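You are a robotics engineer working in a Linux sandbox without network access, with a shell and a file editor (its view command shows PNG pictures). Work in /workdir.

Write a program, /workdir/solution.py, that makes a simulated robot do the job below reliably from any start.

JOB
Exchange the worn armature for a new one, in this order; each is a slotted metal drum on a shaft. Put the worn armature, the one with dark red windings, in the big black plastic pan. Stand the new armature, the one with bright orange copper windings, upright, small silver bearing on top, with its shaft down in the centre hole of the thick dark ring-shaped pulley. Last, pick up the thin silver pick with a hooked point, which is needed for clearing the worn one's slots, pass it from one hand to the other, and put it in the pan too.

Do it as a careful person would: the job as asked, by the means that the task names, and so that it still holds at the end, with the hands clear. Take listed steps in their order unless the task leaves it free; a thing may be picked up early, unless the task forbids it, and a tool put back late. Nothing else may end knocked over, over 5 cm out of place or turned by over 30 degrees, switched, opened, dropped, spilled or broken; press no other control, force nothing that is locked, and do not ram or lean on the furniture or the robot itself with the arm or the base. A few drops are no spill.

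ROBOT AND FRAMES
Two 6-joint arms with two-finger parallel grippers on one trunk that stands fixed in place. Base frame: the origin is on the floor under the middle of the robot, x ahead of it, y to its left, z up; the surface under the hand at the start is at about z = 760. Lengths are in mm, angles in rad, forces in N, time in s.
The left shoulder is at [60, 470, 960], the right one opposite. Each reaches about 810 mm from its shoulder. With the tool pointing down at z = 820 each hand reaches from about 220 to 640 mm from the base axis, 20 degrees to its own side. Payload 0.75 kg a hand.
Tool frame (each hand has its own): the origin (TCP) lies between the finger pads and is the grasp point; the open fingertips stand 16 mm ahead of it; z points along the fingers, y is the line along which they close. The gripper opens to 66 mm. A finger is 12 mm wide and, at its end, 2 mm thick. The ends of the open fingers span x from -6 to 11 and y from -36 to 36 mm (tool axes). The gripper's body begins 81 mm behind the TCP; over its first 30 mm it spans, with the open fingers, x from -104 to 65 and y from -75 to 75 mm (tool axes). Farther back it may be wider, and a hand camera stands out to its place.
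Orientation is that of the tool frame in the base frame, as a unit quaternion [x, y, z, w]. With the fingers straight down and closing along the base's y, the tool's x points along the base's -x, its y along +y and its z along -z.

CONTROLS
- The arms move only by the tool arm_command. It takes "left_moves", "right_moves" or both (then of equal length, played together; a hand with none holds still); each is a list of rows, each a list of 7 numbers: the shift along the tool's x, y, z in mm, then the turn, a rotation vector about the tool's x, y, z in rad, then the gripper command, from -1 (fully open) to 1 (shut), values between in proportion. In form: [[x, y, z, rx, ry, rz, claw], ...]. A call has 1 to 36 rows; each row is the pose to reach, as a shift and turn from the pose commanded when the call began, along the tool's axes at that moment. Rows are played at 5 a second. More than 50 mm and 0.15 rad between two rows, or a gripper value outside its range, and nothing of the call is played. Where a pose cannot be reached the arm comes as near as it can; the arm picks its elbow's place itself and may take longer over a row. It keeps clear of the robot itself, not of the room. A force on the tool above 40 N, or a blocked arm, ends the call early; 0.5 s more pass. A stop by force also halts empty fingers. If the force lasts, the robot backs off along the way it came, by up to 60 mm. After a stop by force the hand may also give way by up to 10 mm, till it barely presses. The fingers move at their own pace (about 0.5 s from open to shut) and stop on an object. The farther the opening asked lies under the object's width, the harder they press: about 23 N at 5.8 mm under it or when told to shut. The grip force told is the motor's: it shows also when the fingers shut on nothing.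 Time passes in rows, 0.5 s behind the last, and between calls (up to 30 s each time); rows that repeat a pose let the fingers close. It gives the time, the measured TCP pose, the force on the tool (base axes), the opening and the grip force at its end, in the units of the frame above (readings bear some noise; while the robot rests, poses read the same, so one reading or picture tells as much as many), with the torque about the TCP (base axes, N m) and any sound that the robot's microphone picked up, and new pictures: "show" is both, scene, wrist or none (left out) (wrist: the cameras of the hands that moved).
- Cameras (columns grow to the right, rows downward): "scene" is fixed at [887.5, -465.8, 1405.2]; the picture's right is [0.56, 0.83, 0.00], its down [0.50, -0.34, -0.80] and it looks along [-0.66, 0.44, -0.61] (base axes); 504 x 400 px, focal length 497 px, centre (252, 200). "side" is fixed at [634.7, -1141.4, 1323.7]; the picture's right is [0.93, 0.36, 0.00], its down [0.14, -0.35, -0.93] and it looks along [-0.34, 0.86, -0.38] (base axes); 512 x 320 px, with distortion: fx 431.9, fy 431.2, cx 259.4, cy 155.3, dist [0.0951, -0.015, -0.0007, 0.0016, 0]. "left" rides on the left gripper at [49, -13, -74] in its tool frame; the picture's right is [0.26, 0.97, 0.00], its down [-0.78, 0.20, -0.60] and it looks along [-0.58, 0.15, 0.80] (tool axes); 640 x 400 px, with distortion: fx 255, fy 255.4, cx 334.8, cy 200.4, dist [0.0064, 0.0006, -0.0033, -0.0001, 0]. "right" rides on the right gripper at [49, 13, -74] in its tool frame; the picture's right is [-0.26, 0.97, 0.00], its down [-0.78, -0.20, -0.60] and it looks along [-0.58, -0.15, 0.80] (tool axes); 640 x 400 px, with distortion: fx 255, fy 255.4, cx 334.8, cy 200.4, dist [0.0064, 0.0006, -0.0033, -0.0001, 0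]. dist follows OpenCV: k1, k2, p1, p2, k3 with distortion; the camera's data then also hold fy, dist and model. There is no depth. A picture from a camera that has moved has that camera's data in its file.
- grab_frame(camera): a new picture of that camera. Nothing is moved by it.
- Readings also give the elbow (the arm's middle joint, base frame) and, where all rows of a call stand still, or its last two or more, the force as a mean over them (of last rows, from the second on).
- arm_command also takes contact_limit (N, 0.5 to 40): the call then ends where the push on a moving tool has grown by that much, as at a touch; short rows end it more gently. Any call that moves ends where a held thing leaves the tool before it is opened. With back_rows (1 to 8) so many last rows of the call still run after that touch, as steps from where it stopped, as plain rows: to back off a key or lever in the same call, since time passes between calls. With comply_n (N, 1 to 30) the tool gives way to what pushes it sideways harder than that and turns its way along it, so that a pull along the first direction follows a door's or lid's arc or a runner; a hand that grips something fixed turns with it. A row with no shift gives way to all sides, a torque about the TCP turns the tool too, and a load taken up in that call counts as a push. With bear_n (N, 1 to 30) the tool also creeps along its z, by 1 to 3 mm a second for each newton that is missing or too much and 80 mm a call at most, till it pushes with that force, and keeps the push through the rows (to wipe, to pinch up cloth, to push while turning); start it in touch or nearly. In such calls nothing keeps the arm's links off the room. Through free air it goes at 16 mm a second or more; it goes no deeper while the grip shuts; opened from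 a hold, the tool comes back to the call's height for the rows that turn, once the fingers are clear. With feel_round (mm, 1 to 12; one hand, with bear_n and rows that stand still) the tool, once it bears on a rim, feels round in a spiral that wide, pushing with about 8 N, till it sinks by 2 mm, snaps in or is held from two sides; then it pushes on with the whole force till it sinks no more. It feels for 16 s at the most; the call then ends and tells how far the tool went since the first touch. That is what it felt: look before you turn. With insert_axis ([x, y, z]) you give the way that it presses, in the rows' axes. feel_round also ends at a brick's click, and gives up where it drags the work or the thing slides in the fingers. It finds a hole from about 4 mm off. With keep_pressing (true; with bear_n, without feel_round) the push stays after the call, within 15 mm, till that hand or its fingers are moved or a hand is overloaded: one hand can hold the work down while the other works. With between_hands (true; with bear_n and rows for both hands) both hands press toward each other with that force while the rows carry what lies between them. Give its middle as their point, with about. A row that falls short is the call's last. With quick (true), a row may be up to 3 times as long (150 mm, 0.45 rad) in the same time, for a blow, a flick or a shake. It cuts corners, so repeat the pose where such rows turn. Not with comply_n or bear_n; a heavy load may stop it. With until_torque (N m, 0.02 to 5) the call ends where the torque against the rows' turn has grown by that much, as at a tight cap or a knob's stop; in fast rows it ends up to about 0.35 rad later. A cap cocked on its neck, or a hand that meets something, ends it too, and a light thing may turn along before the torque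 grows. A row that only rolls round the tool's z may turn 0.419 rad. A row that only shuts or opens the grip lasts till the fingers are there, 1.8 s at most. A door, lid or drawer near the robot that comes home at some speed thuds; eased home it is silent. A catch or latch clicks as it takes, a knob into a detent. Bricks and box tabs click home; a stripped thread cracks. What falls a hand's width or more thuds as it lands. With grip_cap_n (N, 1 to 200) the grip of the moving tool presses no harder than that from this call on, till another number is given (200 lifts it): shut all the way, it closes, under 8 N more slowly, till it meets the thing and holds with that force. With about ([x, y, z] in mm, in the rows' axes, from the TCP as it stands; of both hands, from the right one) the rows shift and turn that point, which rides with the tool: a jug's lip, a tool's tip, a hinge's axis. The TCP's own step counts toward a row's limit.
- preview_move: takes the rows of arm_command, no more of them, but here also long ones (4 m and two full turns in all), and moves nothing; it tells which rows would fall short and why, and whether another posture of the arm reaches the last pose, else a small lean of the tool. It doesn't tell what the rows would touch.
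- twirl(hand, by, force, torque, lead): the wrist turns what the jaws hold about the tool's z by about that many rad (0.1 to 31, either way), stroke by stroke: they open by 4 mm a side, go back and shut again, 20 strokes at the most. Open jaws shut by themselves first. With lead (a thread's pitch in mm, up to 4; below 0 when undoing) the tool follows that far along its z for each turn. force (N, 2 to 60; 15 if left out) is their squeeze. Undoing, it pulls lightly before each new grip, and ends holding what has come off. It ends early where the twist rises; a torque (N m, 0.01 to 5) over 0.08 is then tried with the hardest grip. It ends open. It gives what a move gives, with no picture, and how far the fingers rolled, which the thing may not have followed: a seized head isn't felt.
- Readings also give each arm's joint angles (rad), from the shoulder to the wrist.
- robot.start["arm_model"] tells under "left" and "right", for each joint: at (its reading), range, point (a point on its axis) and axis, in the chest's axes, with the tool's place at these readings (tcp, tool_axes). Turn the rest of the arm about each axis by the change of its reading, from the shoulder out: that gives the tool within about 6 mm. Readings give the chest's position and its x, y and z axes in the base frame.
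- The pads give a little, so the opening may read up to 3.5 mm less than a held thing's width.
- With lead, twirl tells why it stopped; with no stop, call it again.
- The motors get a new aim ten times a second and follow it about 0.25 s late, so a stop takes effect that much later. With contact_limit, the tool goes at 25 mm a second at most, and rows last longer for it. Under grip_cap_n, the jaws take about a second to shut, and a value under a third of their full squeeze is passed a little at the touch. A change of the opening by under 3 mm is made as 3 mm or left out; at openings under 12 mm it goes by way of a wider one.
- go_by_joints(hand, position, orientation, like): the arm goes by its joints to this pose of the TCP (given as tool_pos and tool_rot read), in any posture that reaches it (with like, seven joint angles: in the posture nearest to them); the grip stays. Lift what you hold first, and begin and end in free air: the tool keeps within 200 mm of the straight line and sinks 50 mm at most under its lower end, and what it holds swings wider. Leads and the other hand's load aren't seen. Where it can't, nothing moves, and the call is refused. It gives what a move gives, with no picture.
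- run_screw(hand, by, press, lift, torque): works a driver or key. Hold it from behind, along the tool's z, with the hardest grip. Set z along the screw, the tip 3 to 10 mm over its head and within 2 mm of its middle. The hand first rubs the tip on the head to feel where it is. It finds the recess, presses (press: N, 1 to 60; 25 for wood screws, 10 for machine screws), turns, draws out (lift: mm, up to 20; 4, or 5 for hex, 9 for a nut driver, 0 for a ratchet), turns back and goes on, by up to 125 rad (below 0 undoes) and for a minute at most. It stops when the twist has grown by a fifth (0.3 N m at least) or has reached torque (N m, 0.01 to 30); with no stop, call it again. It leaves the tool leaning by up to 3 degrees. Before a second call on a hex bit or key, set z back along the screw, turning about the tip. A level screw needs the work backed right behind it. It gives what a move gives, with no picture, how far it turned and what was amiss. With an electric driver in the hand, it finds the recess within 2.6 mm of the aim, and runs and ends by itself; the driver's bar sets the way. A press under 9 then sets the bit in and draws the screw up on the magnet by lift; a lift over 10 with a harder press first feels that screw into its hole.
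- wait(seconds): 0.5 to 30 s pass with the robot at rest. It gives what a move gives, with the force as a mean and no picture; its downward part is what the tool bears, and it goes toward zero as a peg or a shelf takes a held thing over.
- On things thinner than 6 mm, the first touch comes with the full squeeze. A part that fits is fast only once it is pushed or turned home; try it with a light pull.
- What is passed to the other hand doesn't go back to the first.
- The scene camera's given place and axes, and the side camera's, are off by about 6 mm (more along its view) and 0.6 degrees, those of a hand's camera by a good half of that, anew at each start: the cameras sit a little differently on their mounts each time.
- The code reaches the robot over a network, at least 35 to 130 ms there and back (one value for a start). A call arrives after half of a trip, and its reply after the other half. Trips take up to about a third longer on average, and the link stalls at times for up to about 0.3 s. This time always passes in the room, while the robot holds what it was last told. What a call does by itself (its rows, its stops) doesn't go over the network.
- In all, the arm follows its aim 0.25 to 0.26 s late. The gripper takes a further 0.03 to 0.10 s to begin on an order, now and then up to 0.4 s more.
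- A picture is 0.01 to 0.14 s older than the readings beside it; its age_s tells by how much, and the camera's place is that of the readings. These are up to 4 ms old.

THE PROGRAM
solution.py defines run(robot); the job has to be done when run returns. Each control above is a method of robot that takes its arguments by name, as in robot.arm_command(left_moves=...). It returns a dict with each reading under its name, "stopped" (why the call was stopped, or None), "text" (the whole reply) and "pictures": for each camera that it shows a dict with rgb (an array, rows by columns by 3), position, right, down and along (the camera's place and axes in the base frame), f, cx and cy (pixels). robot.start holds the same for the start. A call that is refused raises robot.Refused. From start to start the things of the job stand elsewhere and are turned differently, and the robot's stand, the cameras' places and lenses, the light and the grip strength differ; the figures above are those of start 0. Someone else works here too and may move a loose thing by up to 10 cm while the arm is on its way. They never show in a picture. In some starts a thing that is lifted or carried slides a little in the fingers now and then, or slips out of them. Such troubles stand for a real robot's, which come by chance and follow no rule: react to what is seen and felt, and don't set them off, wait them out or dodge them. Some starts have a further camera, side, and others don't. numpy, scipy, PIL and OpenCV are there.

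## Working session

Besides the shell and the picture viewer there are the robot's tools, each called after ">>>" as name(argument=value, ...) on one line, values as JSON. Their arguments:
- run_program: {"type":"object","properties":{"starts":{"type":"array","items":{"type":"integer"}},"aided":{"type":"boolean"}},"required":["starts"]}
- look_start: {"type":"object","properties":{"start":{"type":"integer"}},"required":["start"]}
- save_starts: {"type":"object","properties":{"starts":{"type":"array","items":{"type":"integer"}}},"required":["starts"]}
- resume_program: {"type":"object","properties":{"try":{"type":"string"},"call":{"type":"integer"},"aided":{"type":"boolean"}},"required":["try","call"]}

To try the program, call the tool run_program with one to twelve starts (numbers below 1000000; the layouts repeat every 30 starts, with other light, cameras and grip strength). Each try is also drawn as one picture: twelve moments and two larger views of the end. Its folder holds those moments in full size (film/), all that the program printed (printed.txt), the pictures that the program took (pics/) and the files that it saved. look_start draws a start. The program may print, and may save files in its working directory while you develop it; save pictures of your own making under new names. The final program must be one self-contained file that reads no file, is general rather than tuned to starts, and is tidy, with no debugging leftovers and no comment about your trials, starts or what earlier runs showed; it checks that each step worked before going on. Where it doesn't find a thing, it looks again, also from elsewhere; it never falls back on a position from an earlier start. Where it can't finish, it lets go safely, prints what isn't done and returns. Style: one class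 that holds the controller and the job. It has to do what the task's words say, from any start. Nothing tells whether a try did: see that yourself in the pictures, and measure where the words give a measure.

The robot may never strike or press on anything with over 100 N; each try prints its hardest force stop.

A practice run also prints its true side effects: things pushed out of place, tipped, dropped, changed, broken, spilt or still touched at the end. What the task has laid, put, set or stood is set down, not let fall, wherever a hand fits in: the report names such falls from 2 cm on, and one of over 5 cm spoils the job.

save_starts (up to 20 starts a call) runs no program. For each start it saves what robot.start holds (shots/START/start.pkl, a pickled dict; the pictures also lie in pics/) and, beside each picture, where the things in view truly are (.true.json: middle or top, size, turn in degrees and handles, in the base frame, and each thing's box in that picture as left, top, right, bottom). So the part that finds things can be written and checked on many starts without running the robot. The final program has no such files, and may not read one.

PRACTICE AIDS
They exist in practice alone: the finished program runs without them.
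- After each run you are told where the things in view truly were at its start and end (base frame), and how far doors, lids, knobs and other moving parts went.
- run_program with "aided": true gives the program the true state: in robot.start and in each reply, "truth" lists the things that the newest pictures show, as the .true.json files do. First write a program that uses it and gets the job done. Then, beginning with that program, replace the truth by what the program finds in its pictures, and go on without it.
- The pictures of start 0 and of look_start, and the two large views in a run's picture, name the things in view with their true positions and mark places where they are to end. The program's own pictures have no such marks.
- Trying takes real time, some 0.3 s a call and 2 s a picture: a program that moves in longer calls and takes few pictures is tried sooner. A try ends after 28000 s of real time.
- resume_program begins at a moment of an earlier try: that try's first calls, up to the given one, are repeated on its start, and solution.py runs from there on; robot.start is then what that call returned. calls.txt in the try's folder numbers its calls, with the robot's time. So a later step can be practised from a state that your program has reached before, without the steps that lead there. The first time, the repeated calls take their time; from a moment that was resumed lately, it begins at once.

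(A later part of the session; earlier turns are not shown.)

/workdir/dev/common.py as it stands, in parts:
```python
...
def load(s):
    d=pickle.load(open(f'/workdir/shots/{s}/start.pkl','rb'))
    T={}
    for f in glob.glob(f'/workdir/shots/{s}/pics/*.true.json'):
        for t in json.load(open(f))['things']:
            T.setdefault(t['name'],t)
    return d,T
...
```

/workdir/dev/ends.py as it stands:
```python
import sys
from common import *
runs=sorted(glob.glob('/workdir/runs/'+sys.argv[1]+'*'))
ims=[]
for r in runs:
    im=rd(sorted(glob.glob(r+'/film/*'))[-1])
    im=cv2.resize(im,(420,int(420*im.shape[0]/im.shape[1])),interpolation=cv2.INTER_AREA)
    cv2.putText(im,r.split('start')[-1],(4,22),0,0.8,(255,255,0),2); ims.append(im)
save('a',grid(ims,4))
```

View /workdir/view/a.png

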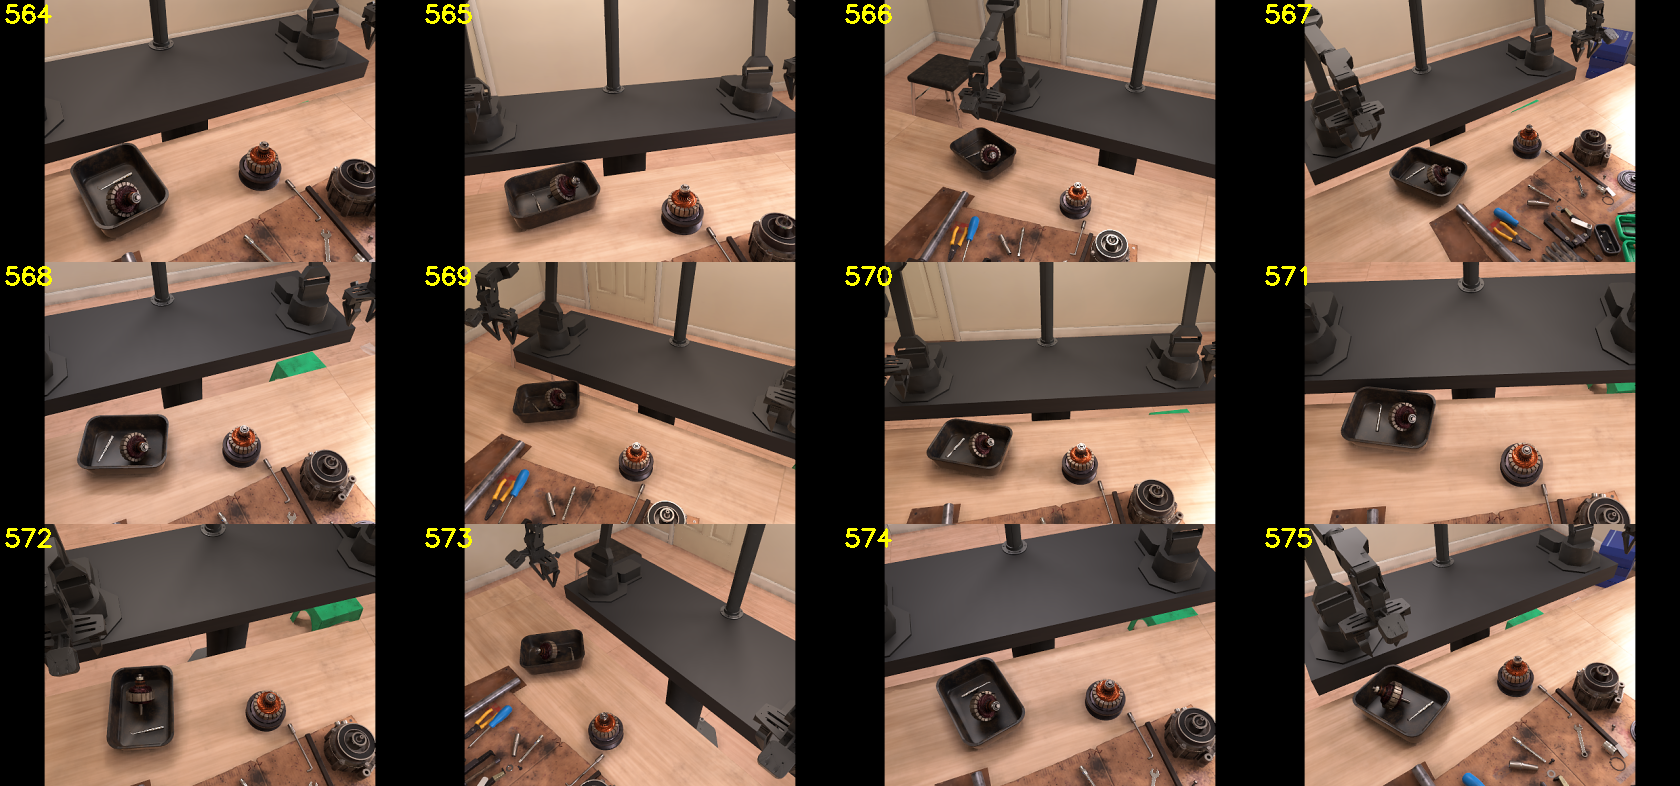

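>>> run_program(starts=[576,577,578,579,580,581])

```text
start 576: the program ran to its end; ended at 239 s after 128 calls; force stops 0; side effects: none; picture: runs/055_start576/film.png
truly, at the start (base frame, mm): armature middle [409.0, -60.0, 815.0], turned -78.0 degrees; drain pan middle [424.0, -275.0, 789.0], turned 117.0 degrees; new armature middle [419.0, 224.0, 815.0], turned 125.0 degrees; pulley bore top [470.0, 50.0, 763.0], turned -90.0 degrees; hook pick middle [289.0, -85.0, 764.0], turned 156.0 degrees; armature bearing middle [409.0, -60.0, 859.0], turned to -0.0 degrees (shut 0.0, open 360.0); new armature bearing middle [419.0, 224.0, 859.0], turned to 0.0 degrees (shut 0.0, open 360.0); scorched slot wedge middle [383.0, -37.0, 829.0], turned -78.0 degrees; slot wedge middle [375.0, -57.0, 814.0], turned -78.0 degrees; slot wedge middle [377.0, -46.0, 814.0], turned -78.0 degrees; scorched slot wedge middle [412.0, -26.0, 829.0], turned -78.0 degrees; slot wedge middle [391.0, -30.0, 814.0], turned -78.0 degrees; slot wedge middle [402.0, -26.0, 814.0], turned -78.0 degrees; pulley middle [470.0, 50.0, 778.0], turned -90.0 degrees; pulley bearing middle [470.0, 50.0, 781.0], turned to -0.0 degrees (shut 0.0, open 360.0); compressor shaft middle [626.0, 204.0, 878.0], turned to -0.0 degrees (shut 0.0, open 360.0)
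truly, at the end (base frame, mm): armature middle [407.0, -260.0, 801.0], turned -26.0 degrees; drain pan middle [424.0, -275.0, 789.0], turned 117.0 degrees; new armature middle [473.0, 47.0, 818.0], turned 114.0 degrees; pulley bore top [470.0, 50.0, 763.0], turned -90.0 degrees; hook pick middle [433.0, -332.0, 772.0], turned 179.0 degrees; slot wedge middle [395.0, -280.0, 827.0], turned -26.0 degrees; slot wedge middle [406.0, -281.0, 828.0], turned -26.0 degrees; slot wedge middle [386.0, -277.0, 823.0], turned -26.0 degrees; slot wedge middle [378.0, -272.0, 817.0], turned -26.0 degrees; scorched slot wedge middle [373.0, -247.0, 809.0], turned -26.0 degrees; armature bearing middle [408.0, -224.0, 828.0], turned to 0.0 degrees (shut 0.0, open 360.0); slot wedge middle [379.0, -247.0, 784.0], turned -26.0 degrees; scorched slot wedge middle [388.0, -231.0, 787.0], turned -26.0 degrees; compressor shaft middle [626.0, 204.0, 878.0], turned to -0.0 degrees (shut 0.0, open 360.0); compressor middle [630.0, 211.0, 820.0], turned -90.0 degrees; new armature bearing middle [473.0, 47.0, 862.0], turned to 0.0 degrees (shut 0.0, open 360.0)
truly, parts that move: armature bearing turns from 0 (shut) to 360 (open) degrees: -0 at the start, -0 to -0 on the way, 0 at the end; new armature bearing turns from 0 (shut) to 360 (open) degrees: 0 at the start, 0 to 0 on the way, 0 at the end; pulley bearing turns from 0 (shut) to 360 (open) degrees: -0 at the start, -0 to -0 on the way, 0 at the end; compressor shaft turns from 0 (shut) to 360 (open) degrees: -0 at the start, -0 to -0 on the way, -0 at the end; long nose pliers handle turns from 0 (shut) to 32 (open) degrees: 0 at the start, 0 to 0 on the way, 0 at the end
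Done.

start 577: the program ran to its end; ended at 219 s after 121 calls; force stops 0; side effects: none; picture: runs/055_start577/film.png
truly, at the start (base frame, mm): armature middle [382.0, -10.0, 815.0], turned -101.0 degrees; drain pan middle [342.0, -192.0, 789.0], turned 23.0 degrees; new armature middle [435.0, 275.0, 815.0], turned -32.0 degrees; pulley bore top [420.0, 100.0, 763.0], turned -90.0 degrees; hook pick middle [265.0, 29.0, 764.0], turned -166.0 degrees; armature bearing middle [382.0, -10.0, 859.0], turned to -0.0 degrees (shut 0.0, open 360.0); scorched slot wedge middle [367.0, 21.0, 829.0], turned -101.0 degrees; new armature bearing middle [435.0, 275.0, 859.0], turned to -0.0 degrees (shut 0.0, open 360.0); pulley middle [420.0, 100.0, 778.0], turned -90.0 degrees; pulley bearing middle [420.0, 100.0, 781.0], turned to -0.0 degrees (shut 0.0, open 360.0); compressor shaft middle [576.0, 254.0, 878.0], turned to -0.0 degrees (shut 0.0, open 360.0); socket wrench middle [534.0, 150.0, 768.0], turned 4.0 degrees
truly, at the end (base frame, mm): armature middle [372.0, -181.0, 801.0], turned -94.0 degrees; drain pan middle [347.0, -191.0, 789.0], turned 22.0 degrees; new armature middle [415.0, 103.0, 818.0], turned -46.0 degrees; pulley bore top [420.0, 100.0, 763.0], turned -90.0 degrees; hook pick middle [288.0, -210.0, 772.0], turned 104.0 degrees; slot wedge middle [370.0, -207.0, 824.0], turned -94.0 degrees; slot wedge middle [362.0, -201.0, 827.0], turned -94.0 degrees; slot wedge middle [379.0, -210.0, 819.0], turned -94.0 degrees; slot wedge middle [354.0, -193.0, 828.0], turned -94.0 degrees; slot wedge middle [348.0, -184.0, 826.0], turned -94.0 degrees; slot wedge middle [345.0, -175.0, 821.0], turned -94.0 degrees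; slot wedge middle [344.0, -166.0, 814.0], turned -94.0 degrees; armature bearing middle [399.0, -158.0, 828.0], turned to -0.0 degrees (shut 0.0, open 360.0); compressor shaft middle [576.0, 254.0, 878.0], turned to -0.0 degrees (shut 0.0, open 360.0); slot wedge middle [346.0, -159.0, 806.0], turned -94.0 degrees; slot wedge middle [351.0, -155.0, 798.0], turned -94.0 degrees
truly, parts that move: armature bearing turns from 0 (shut) to 360 (open) degrees: -0 at the start, -0 to -0 on the way, -0 at the end; new armature bearing turns from 0 (shut) to 360 (open) degrees: -0 at the start, -0 to -0 on the way, -0 at the end; pulley bearing turns from 0 (shut) to 360 (open) degrees: -0 at the start, -0 to -0 on the way, 0 at the end; compressor shaft turns from 0 (shut) to 360 (open) degrees: -0 at the start, -0 to -0 on the way, -0 at the end; long nose pliers handle turns from 0 (shut) to 32 (open) degrees: 0 at the start, 0 to 0 on the way, 0 at the end
Done.

start 578: the program ran to its end; ended at 230 s after 126 calls; force stops 0; side effects: none; picture: runs/055_start578/film.png
truly, at the start (base frame, mm): armature middle [510.0, -165.0, 815.0], turned 4.0 degrees; drain pan middle [469.0, -396.0, 789.0], turned 91.0 degrees; new armature middle [393.0, 147.0, 815.0], turned 131.0 degrees; pulley bore top [470.0, -50.0, 763.0], turned -90.0 degrees; hook pick middle [327.0, -40.0, 764.0], turned -19.0 degrees; new armature bearing middle [393.0, 147.0, 859.0], turned to -0.0 degrees (shut 0.0, open 360.0); pulley middle [470.0, -50.0, 778.0], turned -90.0 degrees; pulley bearing middle [470.0, -50.0, 781.0], turned to -0.0 degrees (shut 0.0, open 360.0); scorched slot wedge middle [476.0, -157.0, 829.0], turned 4.0 degrees; armature bearing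 middle [510.0, -165.0, 859.0], turned to -0.0 degrees (shut 0.0, open 360.0); compressor shaft middle [626.0, 104.0, 878.0], turned to -0.0 degrees (shut 0.0, open 360.0); socket wrench middle [584.0, 0.0, 768.0], turned 4.0 degrees; compressor middle [630.0, 111.0, 820.0], turned -90.0 degrees; cold chisel middle [679.0, 34.0, 770.0], turned 1.0 degrees; screwdriver middle [720.0, -301.0, 778.0], turned 17.0 degrees; extension bar middle [664.0, -156.0, 770.0], turned -164.0 degrees
truly, at the end (base frame, mm): armature middle [473.0, -367.0, 801.0], turned 19.0 degrees; drain pan middle [473.0, -394.0, 789.0], turned 92.0 degrees; new armature middle [468.0, -49.0, 818.0], turned 87.0 degrees; pulley bore top [470.0, -50.0, 763.0], turned -90.0 degrees; hook pick middle [432.0, -425.0, 771.0], turned -71.0 degrees; slot wedge middle [442.0, -360.0, 813.0], turned 19.0 degrees; slot wedge middle [442.0, -353.0, 805.0], turned 19.0 degrees; slot wedge middle [445.0, -347.0, 796.0], turned 19.0 degrees; armature bearing middle [491.0, -336.0, 827.0], turned to -0.0 degrees (shut 0.0, open 360.0); screwdriver middle [720.0, -301.0, 778.0], turned 17.0 degrees; new armature bearing middle [468.0, -49.0, 862.0], turned to 0.0 degrees (shut 0.0, open 360.0)
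truly, parts that move: new armature bearing turns from 0 (shut) to 360 (open) degrees: -0 at the start, -0 to -0 on the way, 0 at the end; pulley bearing turns from 0 (shut) to 360 (open) degrees: -0 at the start, -0 to -0 on the way, 0 at the end; armature bearing turns from 0 (shut) to 360 (open) degrees: -0 at the start, -0 to -0 on the way, -0 at the end; compressor shaft turns from 0 (shut) to 360 (open) degrees: -0 at the start, -0 to -0 on the way, -0 at the end; long nose pliers handle turns from 0 (shut) to 32 (open) degrees: 0 at the start, 0 to 0 on the way, 0 at the end; puller tip slides from -50 (shut) to 20 (open) mm: -0 at the start, -0 to -0 on the way, -0 at the end
Done.

start 579: the program ran to its end; ended at 294 s after 156 calls; force stops 0; side effects: none; picture: runs/055_start579/film.png
truly, at the start (base frame, mm): armature middle [371.0, -228.0, 815.0], turned 169.0 degrees; drain pan middle [350.0, -419.0, 789.0], turned 12.0 degrees; new armature middle [459.0, 141.0, 815.0], turned 134.0 degrees; pulley bore top [470.0, -50.0, 763.0], turned -90.0 degrees; hook pick middle [287.0, 19.0, 764.0], turned -103.0 degrees; armature bearing middle [371.0, -228.0, 859.0], turned to -0.0 degrees (shut 0.0, open 360.0); scorched slot wedge middle [401.0, -245.0, 829.0], turned 169.0 degrees; slot wedge middle [375.0, -262.0, 814.0], turned 169.0 degrees; new armature bearing middle [459.0, 141.0, 859.0], turned to -0.0 degrees (shut 0.0, open 360.0); scorched slot wedge middle [402.0, -213.0, 829.0], turned 169.0 degrees; slot wedge middle [341.0, -211.0, 814.0], turned 169.0 degrees; slot wedge middle [347.0, -203.0, 814.0], turned 169.0 degrees; slot wedge middle [356.0, -197.0, 814.0], turned 169.0 degrees; slot wedge middle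 [367.0, -194.0, 814.0], turned 169.0 degrees; pulley middle [470.0, -50.0, 778.0], turned -90.0 degrees; pulley bearing middle [470.0, -50.0, 781.0], turned to -0.0 degrees (shut 0.0, open 360.0)
truly, at the end (base frame, mm): armature middle [366.0, -410.0, 801.0], turned 142.0 degrees; drain pan middle [352.0, -418.0, 789.0], turned 12.0 degrees; new armature middle [470.0, -48.0, 818.0], turned 128.0 degrees; pulley bore top [470.0, -50.0, 763.0], turned -90.0 degrees; hook pick middle [291.0, -428.0, 768.0], turned -75.0 degrees; slot wedge middle [352.0, -427.0, 828.0], turned 142.0 degrees; slot wedge middle [346.0, -418.0, 828.0], turned 142.0 degrees; slot wedge middle [341.0, -408.0, 825.0], turned 142.0 degrees; slot wedge middle [339.0, -399.0, 820.0], turned 142.0 degrees; armature bearing middle [395.0, -389.0, 827.0], turned to 8.1 degrees (shut 0.0, open 360.0); scorched slot wedge middle [398.0, -430.0, 805.0], turned 142.0 degrees; scorched slot wedge middle [399.0, -406.0, 784.0], turned 142.0 degrees
truly, parts that move: armature bearing turns from 0 (shut) to 360 (open) degrees: -0 at the start, -0 to 8.1 on the way, 8.1 at the end; new armature bearing turns from 0 (shut) to 360 (open) degrees: -0 at the start, -0 to 9.2 on the way, 2.4 at the end; pulley bearing turns from 0 (shut) to 360 (open) degrees: -0 at the start, -0 to -0 on the way, -0 at the end; compressor shaft turns from 0 (shut) to 360 (open) degrees: -0 at the start, -0 to -0 on the way, -0 at the end; long nose pliers handle turns from 0 (shut) to 32 (open) degrees: 0 at the start, 0 to 0 on the way, 0 at the end
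The new armature is no longer where it was.
Done.

start 580: the program ran to its end; ended at 220 s after 121 calls; force stops 0; side effects: none; picture: runs/055_start580/film.png
truly, at the start (base frame, mm): armature middle [488.0, -74.0, 815.0], turned -1.0 degrees; drain pan middle [369.0, -271.0, 789.0], turned 79.0 degrees; new armature middle [368.0, 288.0, 815.0], turned 104.0 degrees; pulley bore top [470.0, 50.0, 763.0], turned -90.0 degrees; hook pick middle [342.0, -58.0, 764.0], turned 167.0 degrees; new armature bearing middle [368.0, 288.0, 859.0], turned to 0.0 degrees (shut 0.0, open 360.0); pulley middle [470.0, 50.0, 778.0], turned -90.0 degrees; pulley bearing middle [470.0, 50.0, 781.0], turned to -0.0 degrees (shut 0.0, open 360.0); armature bearing middle [488.0, -74.0, 859.0], turned to -0.0 degrees (shut 0.0, open 360.0); scorched slot wedge middle [460.0, -94.0, 829.0], turned -1.0 degrees; compressor shaft middle [626.0, 204.0, 878.0], turned to -0.0 degrees (shut 0.0, open 360.0); socket wrench middle [584.0, 100.0, 768.0], turned 4.0 degrees; compressor middle [630.0, 211.0, 820.0], turned -90.0 degrees; cold chisel middle [679.0, 133.0, 770.0], turned 1.0 degrees; extension bar middle [664.0, -56.0, 770.0], turned -164.0 degrees; 8 mm spanner middle [711.0, 74.0, 767.0], turned 147.0 degrees
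truly, at the end (base frame, mm): armature middle [371.0, -226.0, 801.0], turned -21.0 degrees; drain pan middle [371.0, -267.0, 789.0], turned 79.0 degrees; new armature middle [471.0, 49.0, 818.0], turned 118.0 degrees; hook pick middle [360.0, -337.0, 772.0], turned 148.0 degrees; slot wedge middle [362.0, -246.0, 828.0], turned -21.0 degrees; slot wedge middle [372.0, -251.0, 825.0], turned -21.0 degrees; slot wedge middle [354.0, -240.0, 828.0], turned -21.0 degrees; slot wedge middle [381.0, -253.0, 820.0], turned -21.0 degrees; scorched slot wedge middle [354.0, -222.0, 834.0], turned -21.0 degrees; scorched slot wedge middle [349.0, -199.0, 813.0], turned -21.0 degrees; armature bearing middle [393.0, -198.0, 827.0], turned to -0.0 degrees (shut 0.0, open 360.0); slot wedge middle [352.0, -201.0, 788.0], turned -21.0 degrees; compressor shaft middle [626.0, 204.0, 878.0], turned to -0.0 degrees (shut 0.0, open 360.0); compressor middle [630.0, 211.0, 820.0], turned -90.0 degrees; new armature bearing middle [471.0, 49.0, 862.0], turned to 0.0 degrees (shut 0.0, open 360.0)
truly, parts that move: new armature bearing turns from 0 (shut) to 360 (open) degrees: 0 at the start, 0 to 0 on the way, 0 at the end; pulley bearing turns from 0 (shut) to 360 (open) degrees: -0 at the start, -0 to -0 on the way, -0 at the end; armature bearing turns from 0 (shut) to 360 (open) degrees: -0 at the start, -0 to -0 on the way, -0 at the end; compressor shaft turns from 0 (shut) to 360 (open) degrees: -0 at the start, -0 to -0 on the way, -0 at the end; long nose pliers handle turns from 0 (shut) to 32 (open) degrees: 0 at the start, 0 to 0 on the way, 0 at the end
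Done.

start 581: the program ran to its end; ended at 221 s after 120 calls; force stops 0; side effects: none; picture: runs/055_start581/film.png
truly, at the start (base frame, mm): armature middle [297.0, -144.0, 815.0], turned -5.0 degrees; drain pan middle [320.0, -358.0, 789.0], turned -119.0 degrees; new armature middle [359.0, 141.0, 815.0], turned -46.0 degrees; pulley bore top [420.0, 0.0, 763.0], turned -90.0 degrees; hook pick middle [254.0, -65.0, 764.0], turned -2.0 degrees; new armature bearing middle [359.0, 141.0, 859.0], turned to -0.0 degrees (shut 0.0, open 360.0); pulley middle [420.0, 0.0, 778.0], turned -90.0 degrees; pulley bearing middle [420.0, 0.0, 781.0], turned to -0.0 degrees (shut 0.0, open 360.0); armature bearing middle [297.0, -144.0, 859.0], turned to -0.0 degrees (shut 0.0, open 360.0); compressor shaft middle [576.0, 154.0, 878.0], turned to -0.0 degrees (shut 0.0, open 360.0); socket wrench middle [534.0, 50.0, 768.0], turned 4.0 degrees; compressor middle [580.0, 161.0, 820.0], turned -90.0 degrees; cold chisel middle [629.0, 84.0, 770.0], turned 1.0 degrees; 8 mm spanner middle [661.0, 24.0, 767.0], turned 147.0 degrees; extension bar middle [614.0, -106.0, 770.0], turned -164.0 degrees; screw middle [679.0, 120.0, 768.0], turned -60.0 degrees
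truly, at the end (base frame, mm): armature middle [325.0, -335.0, 801.0], turned -8.0 degrees; drain pan middle [320.0, -358.0, 789.0], turned -119.0 degrees; new armature middle [420.0, 2.0, 818.0], turned -36.0 degrees; hook pick middle [290.0, -405.0, 768.0], turned -29.0 degrees; slot wedge middle [321.0, -357.0, 828.0], turned -8.0 degrees; slot wedge middle [331.0, -359.0, 825.0], turned -8.0 degrees; slot wedge middle [311.0, -352.0, 828.0], turned -8.0 degrees; scorched slot wedge middle [308.0, -335.0, 834.0], turned -8.0 degrees; armature bearing middle [340.0, -303.0, 827.0], turned to 11.4 degrees (shut 0.0, open 360.0); scorched slot wedge middle [297.0, -314.0, 814.0], turned -8.0 degrees; compressor shaft middle [576.0, 154.0, 878.0], turned to -0.0 degrees (shut 0.0, open 360.0); screwdriver middle [670.0, -251.0, 778.0], turned 17.0 degrees; compressor middle [580.0, 161.0, 820.0], turned -90.0 degrees
truly, parts that move: new armature bearing turns from 0 (shut) to 360 (open) degrees: -0 at the start, -0 to -0 on the way, 0 at the end; pulley bearing turns from 0 (shut) to 360 (open) degrees: -0 at the start, -0 to -0 on the way, 0 at the end; armature bearing turns from 0 (shut) to 360 (open) degrees: -0 at the start, -0 to 11.4 on the way, 11.4 at the end; compressor shaft turns from 0 (shut) to 360 (open) degrees: -0 at the start, -0 to -0 on the way, -0 at the end; long nose pliers handle turns from 0 (shut) to 32 (open) degrees: 0 at the start, 0 to 0 on the way, 0 at the end
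Done.
```

```bash
cd /workdir/dev && python ends.py 055; cat /workdir/runs/055_start577/printed.txt | head; ls /workdir/runs/055_start577 /workdir/runs/055_start577/film; python - <<'E'
import json,glob
f=sorted(glob.glob('/workdir/shots/*/pics/*scene*.true.json'))[0]
d=json.load(open(f))
d=d if isinstance(d,list) else d.get('things',d)
for t in d:
    s=json.dumps(t)
    if 'pulley' in s or 'new armature' in s: print(s[:400])
E
```

```text
Done.
/workdir/runs/055_start577:
calls.txt
film
film.png
pics
printed.txt
solution.py

/workdir/runs/055_start577/film:
00_0s.png
01_13s.png
02_28s.png
03_47s.png
04_59s.png
05_77s.png
06_103s.png
07_115s.png
08_140s.png
09_169s.png
10_192s.png
11_219s.png
{"name": "new armature", "centre": [329.0, 314.0, 815.0], "size": [76.0, 76.0, 110.0], "yaw": -54.0, "tilt": 0, "foot_top_z": [760.0, 870.0], "box": [389, 141, 426, 186]}
{"name": "pulley bore", "top": [420.0, 50.0, 763.0], "size": [35.0, 35.0], "yaw": -90.0}
{"name": "new armature bearing", "centre": [329.0, 314.0, 859.0], "moves": "turns", "axis": [0.0, 0.0, 1.0], "pivot": [329.0, 314.0, 859.0], "now": -0.0, "shut_open": [0.0, 360.0], "box": [405, 142, 417, 150]}
{"name": "pulley", "centre": [420.0, 50.0, 778.0], "size": [104.0, 104.0, 36.0], "yaw": -90.0, "tilt": 0, "foot_top_z": [760.0, 796.0], "box": [313, 221, 372, 273]}
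{"name": "pulley bearing", "centre": [420.0, 50.0, 781.0], "moves": "turns", "axis": [0.0, 0.0, 1.0], "pivot": [420.0, 50.0, 780.0], "now": -0.0, "shut_open": [0.0, 360.0], "box": [332, 232, 354, 248]}
```

View /workdir/view/a.png

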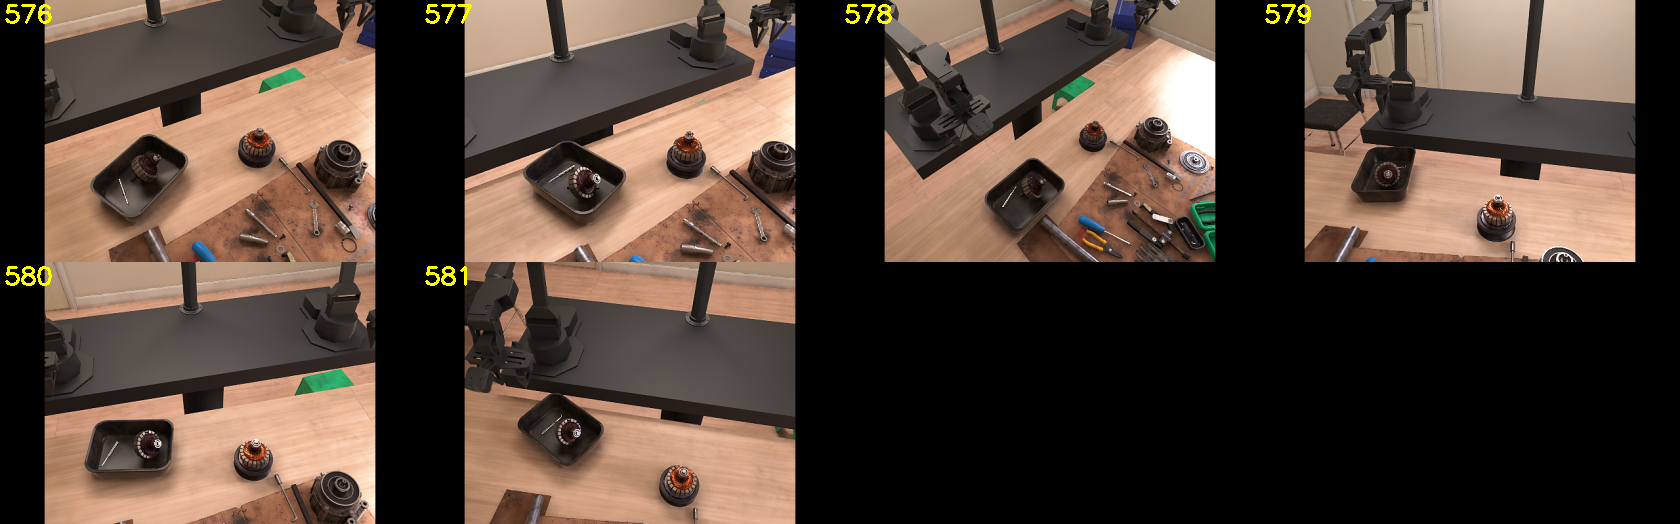

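View /workdir/runs/055_start577/film.png

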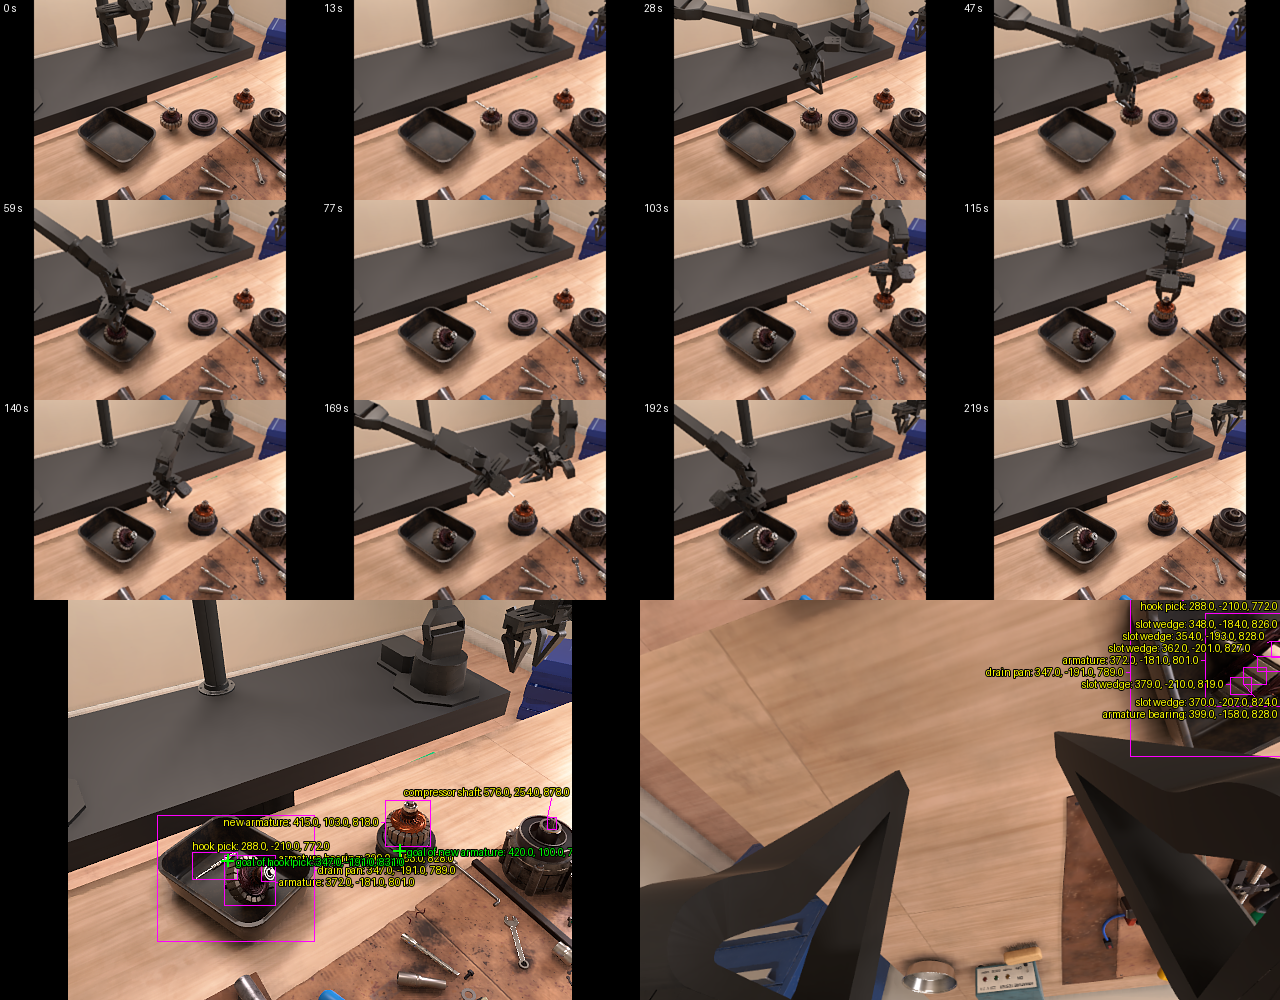

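```bash
cd /workdir && python -m py_compile solution.py && echo compiles; grep -nE "^(import|from|class|def) " solution.py; echo ---; grep -nE "open\(|pickle|imwrite|imread|np\.(load|save)|truth|\.json|sleep" solution.py; echo ---; grep -niE "start [0-9]|trial|earlier run|debug|todo|probe" solution.py; echo ---; cmp solution.py runs/055_start577/solution.py && echo "same as tested"; rm -rf __pycache__
```

```text
compiles
8:from itertools import product
9:from types import SimpleNamespace
11:import cv2
12:import numpy as np
13:from scipy.integrate import cumulative_trapezoid
14:from scipy.ndimage import gaussian_filter1d
15:from scipy.spatial.transform import Rotation
25:def unit(v):
29:def rot(v):
34:def rotvec(R):
38:def swing(a, b):
44:def heading(v):
48:def ring(r, z):
53:def rounded(length, width, r, z):
59:def turned(*steps):
64:def armature(winding):
84:def fingers(gap, parts=(FINGER,)):
90:def ramp(x, low, high):
94:def camera(picture):
125:def level_grid(low, high, step, z):
130:def project(cam, points):
135:def ray(cam, pixel):
139:def on_level(cam, pixel, z):
144:def sample(image, pixels, method=cv2.INTER_LINEAR):
149:def render(cam, model, R, p):
160:def blank(cam, model, R, p, margin=2):
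165:def edges(cam, model, R, p, reach, skip=()):
210:def edge_jacobian(cam, found, centre):
218:def fit(cam, model, R, p, spread, reaches=(6, 4, 3, 2, 2, 1.5), skip=(), keep=None):
241:def evidence(found, chance=0.22):
246:def mount_error(cam, gap):
270:def points_of(model):
274:def resting(name, place, floor):
285:def match(cam, name, poses, slack):
311:def seeds(cam, name):
321:def best_of(*fits):
325:def refine(cam, name, poses, slack, spread):
337:def find(cam, name, spread, floor=BENCH):
349:def right_way_round(cam, name, found, spread):
359:def oddness(cam, pixels, step, in_pan):
370:def trace_pick(cam, low, high, step, yaws, in_pan=False, shown=1.0):
395:def taper(cam, R, p):
407:def find_pick(cam, low, high, in_pan=False):
415:def follow_pick(cam, pose):
437:def forward(arm, q):
448:def inverse(arm, R, p, straightest=0.1, least_lift=-np.inf):
466:def lever(arm, place):
470:def friction(arm, q):
500:def compose(a, b):
504:def invert(a):
508:def raised(pose, height):
512:def backed(pose, distance):
516:def leaning(yaw, pitch=0.0, roll=0.0):
521:def tilt_of(R):
525:def pitch_of(axis):
530:def cheapest(options):
536:def pivoted(pose, angle):
542:def displaced(a, b):
547:def pinch(end, spin, pitch, depth=0.0):
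553:def squared(pose):
560:def laid(R, p):
565:def outline(name, pose):
571:class Exchange:
1482:def run(robot):
---
---
---
same as tested
```

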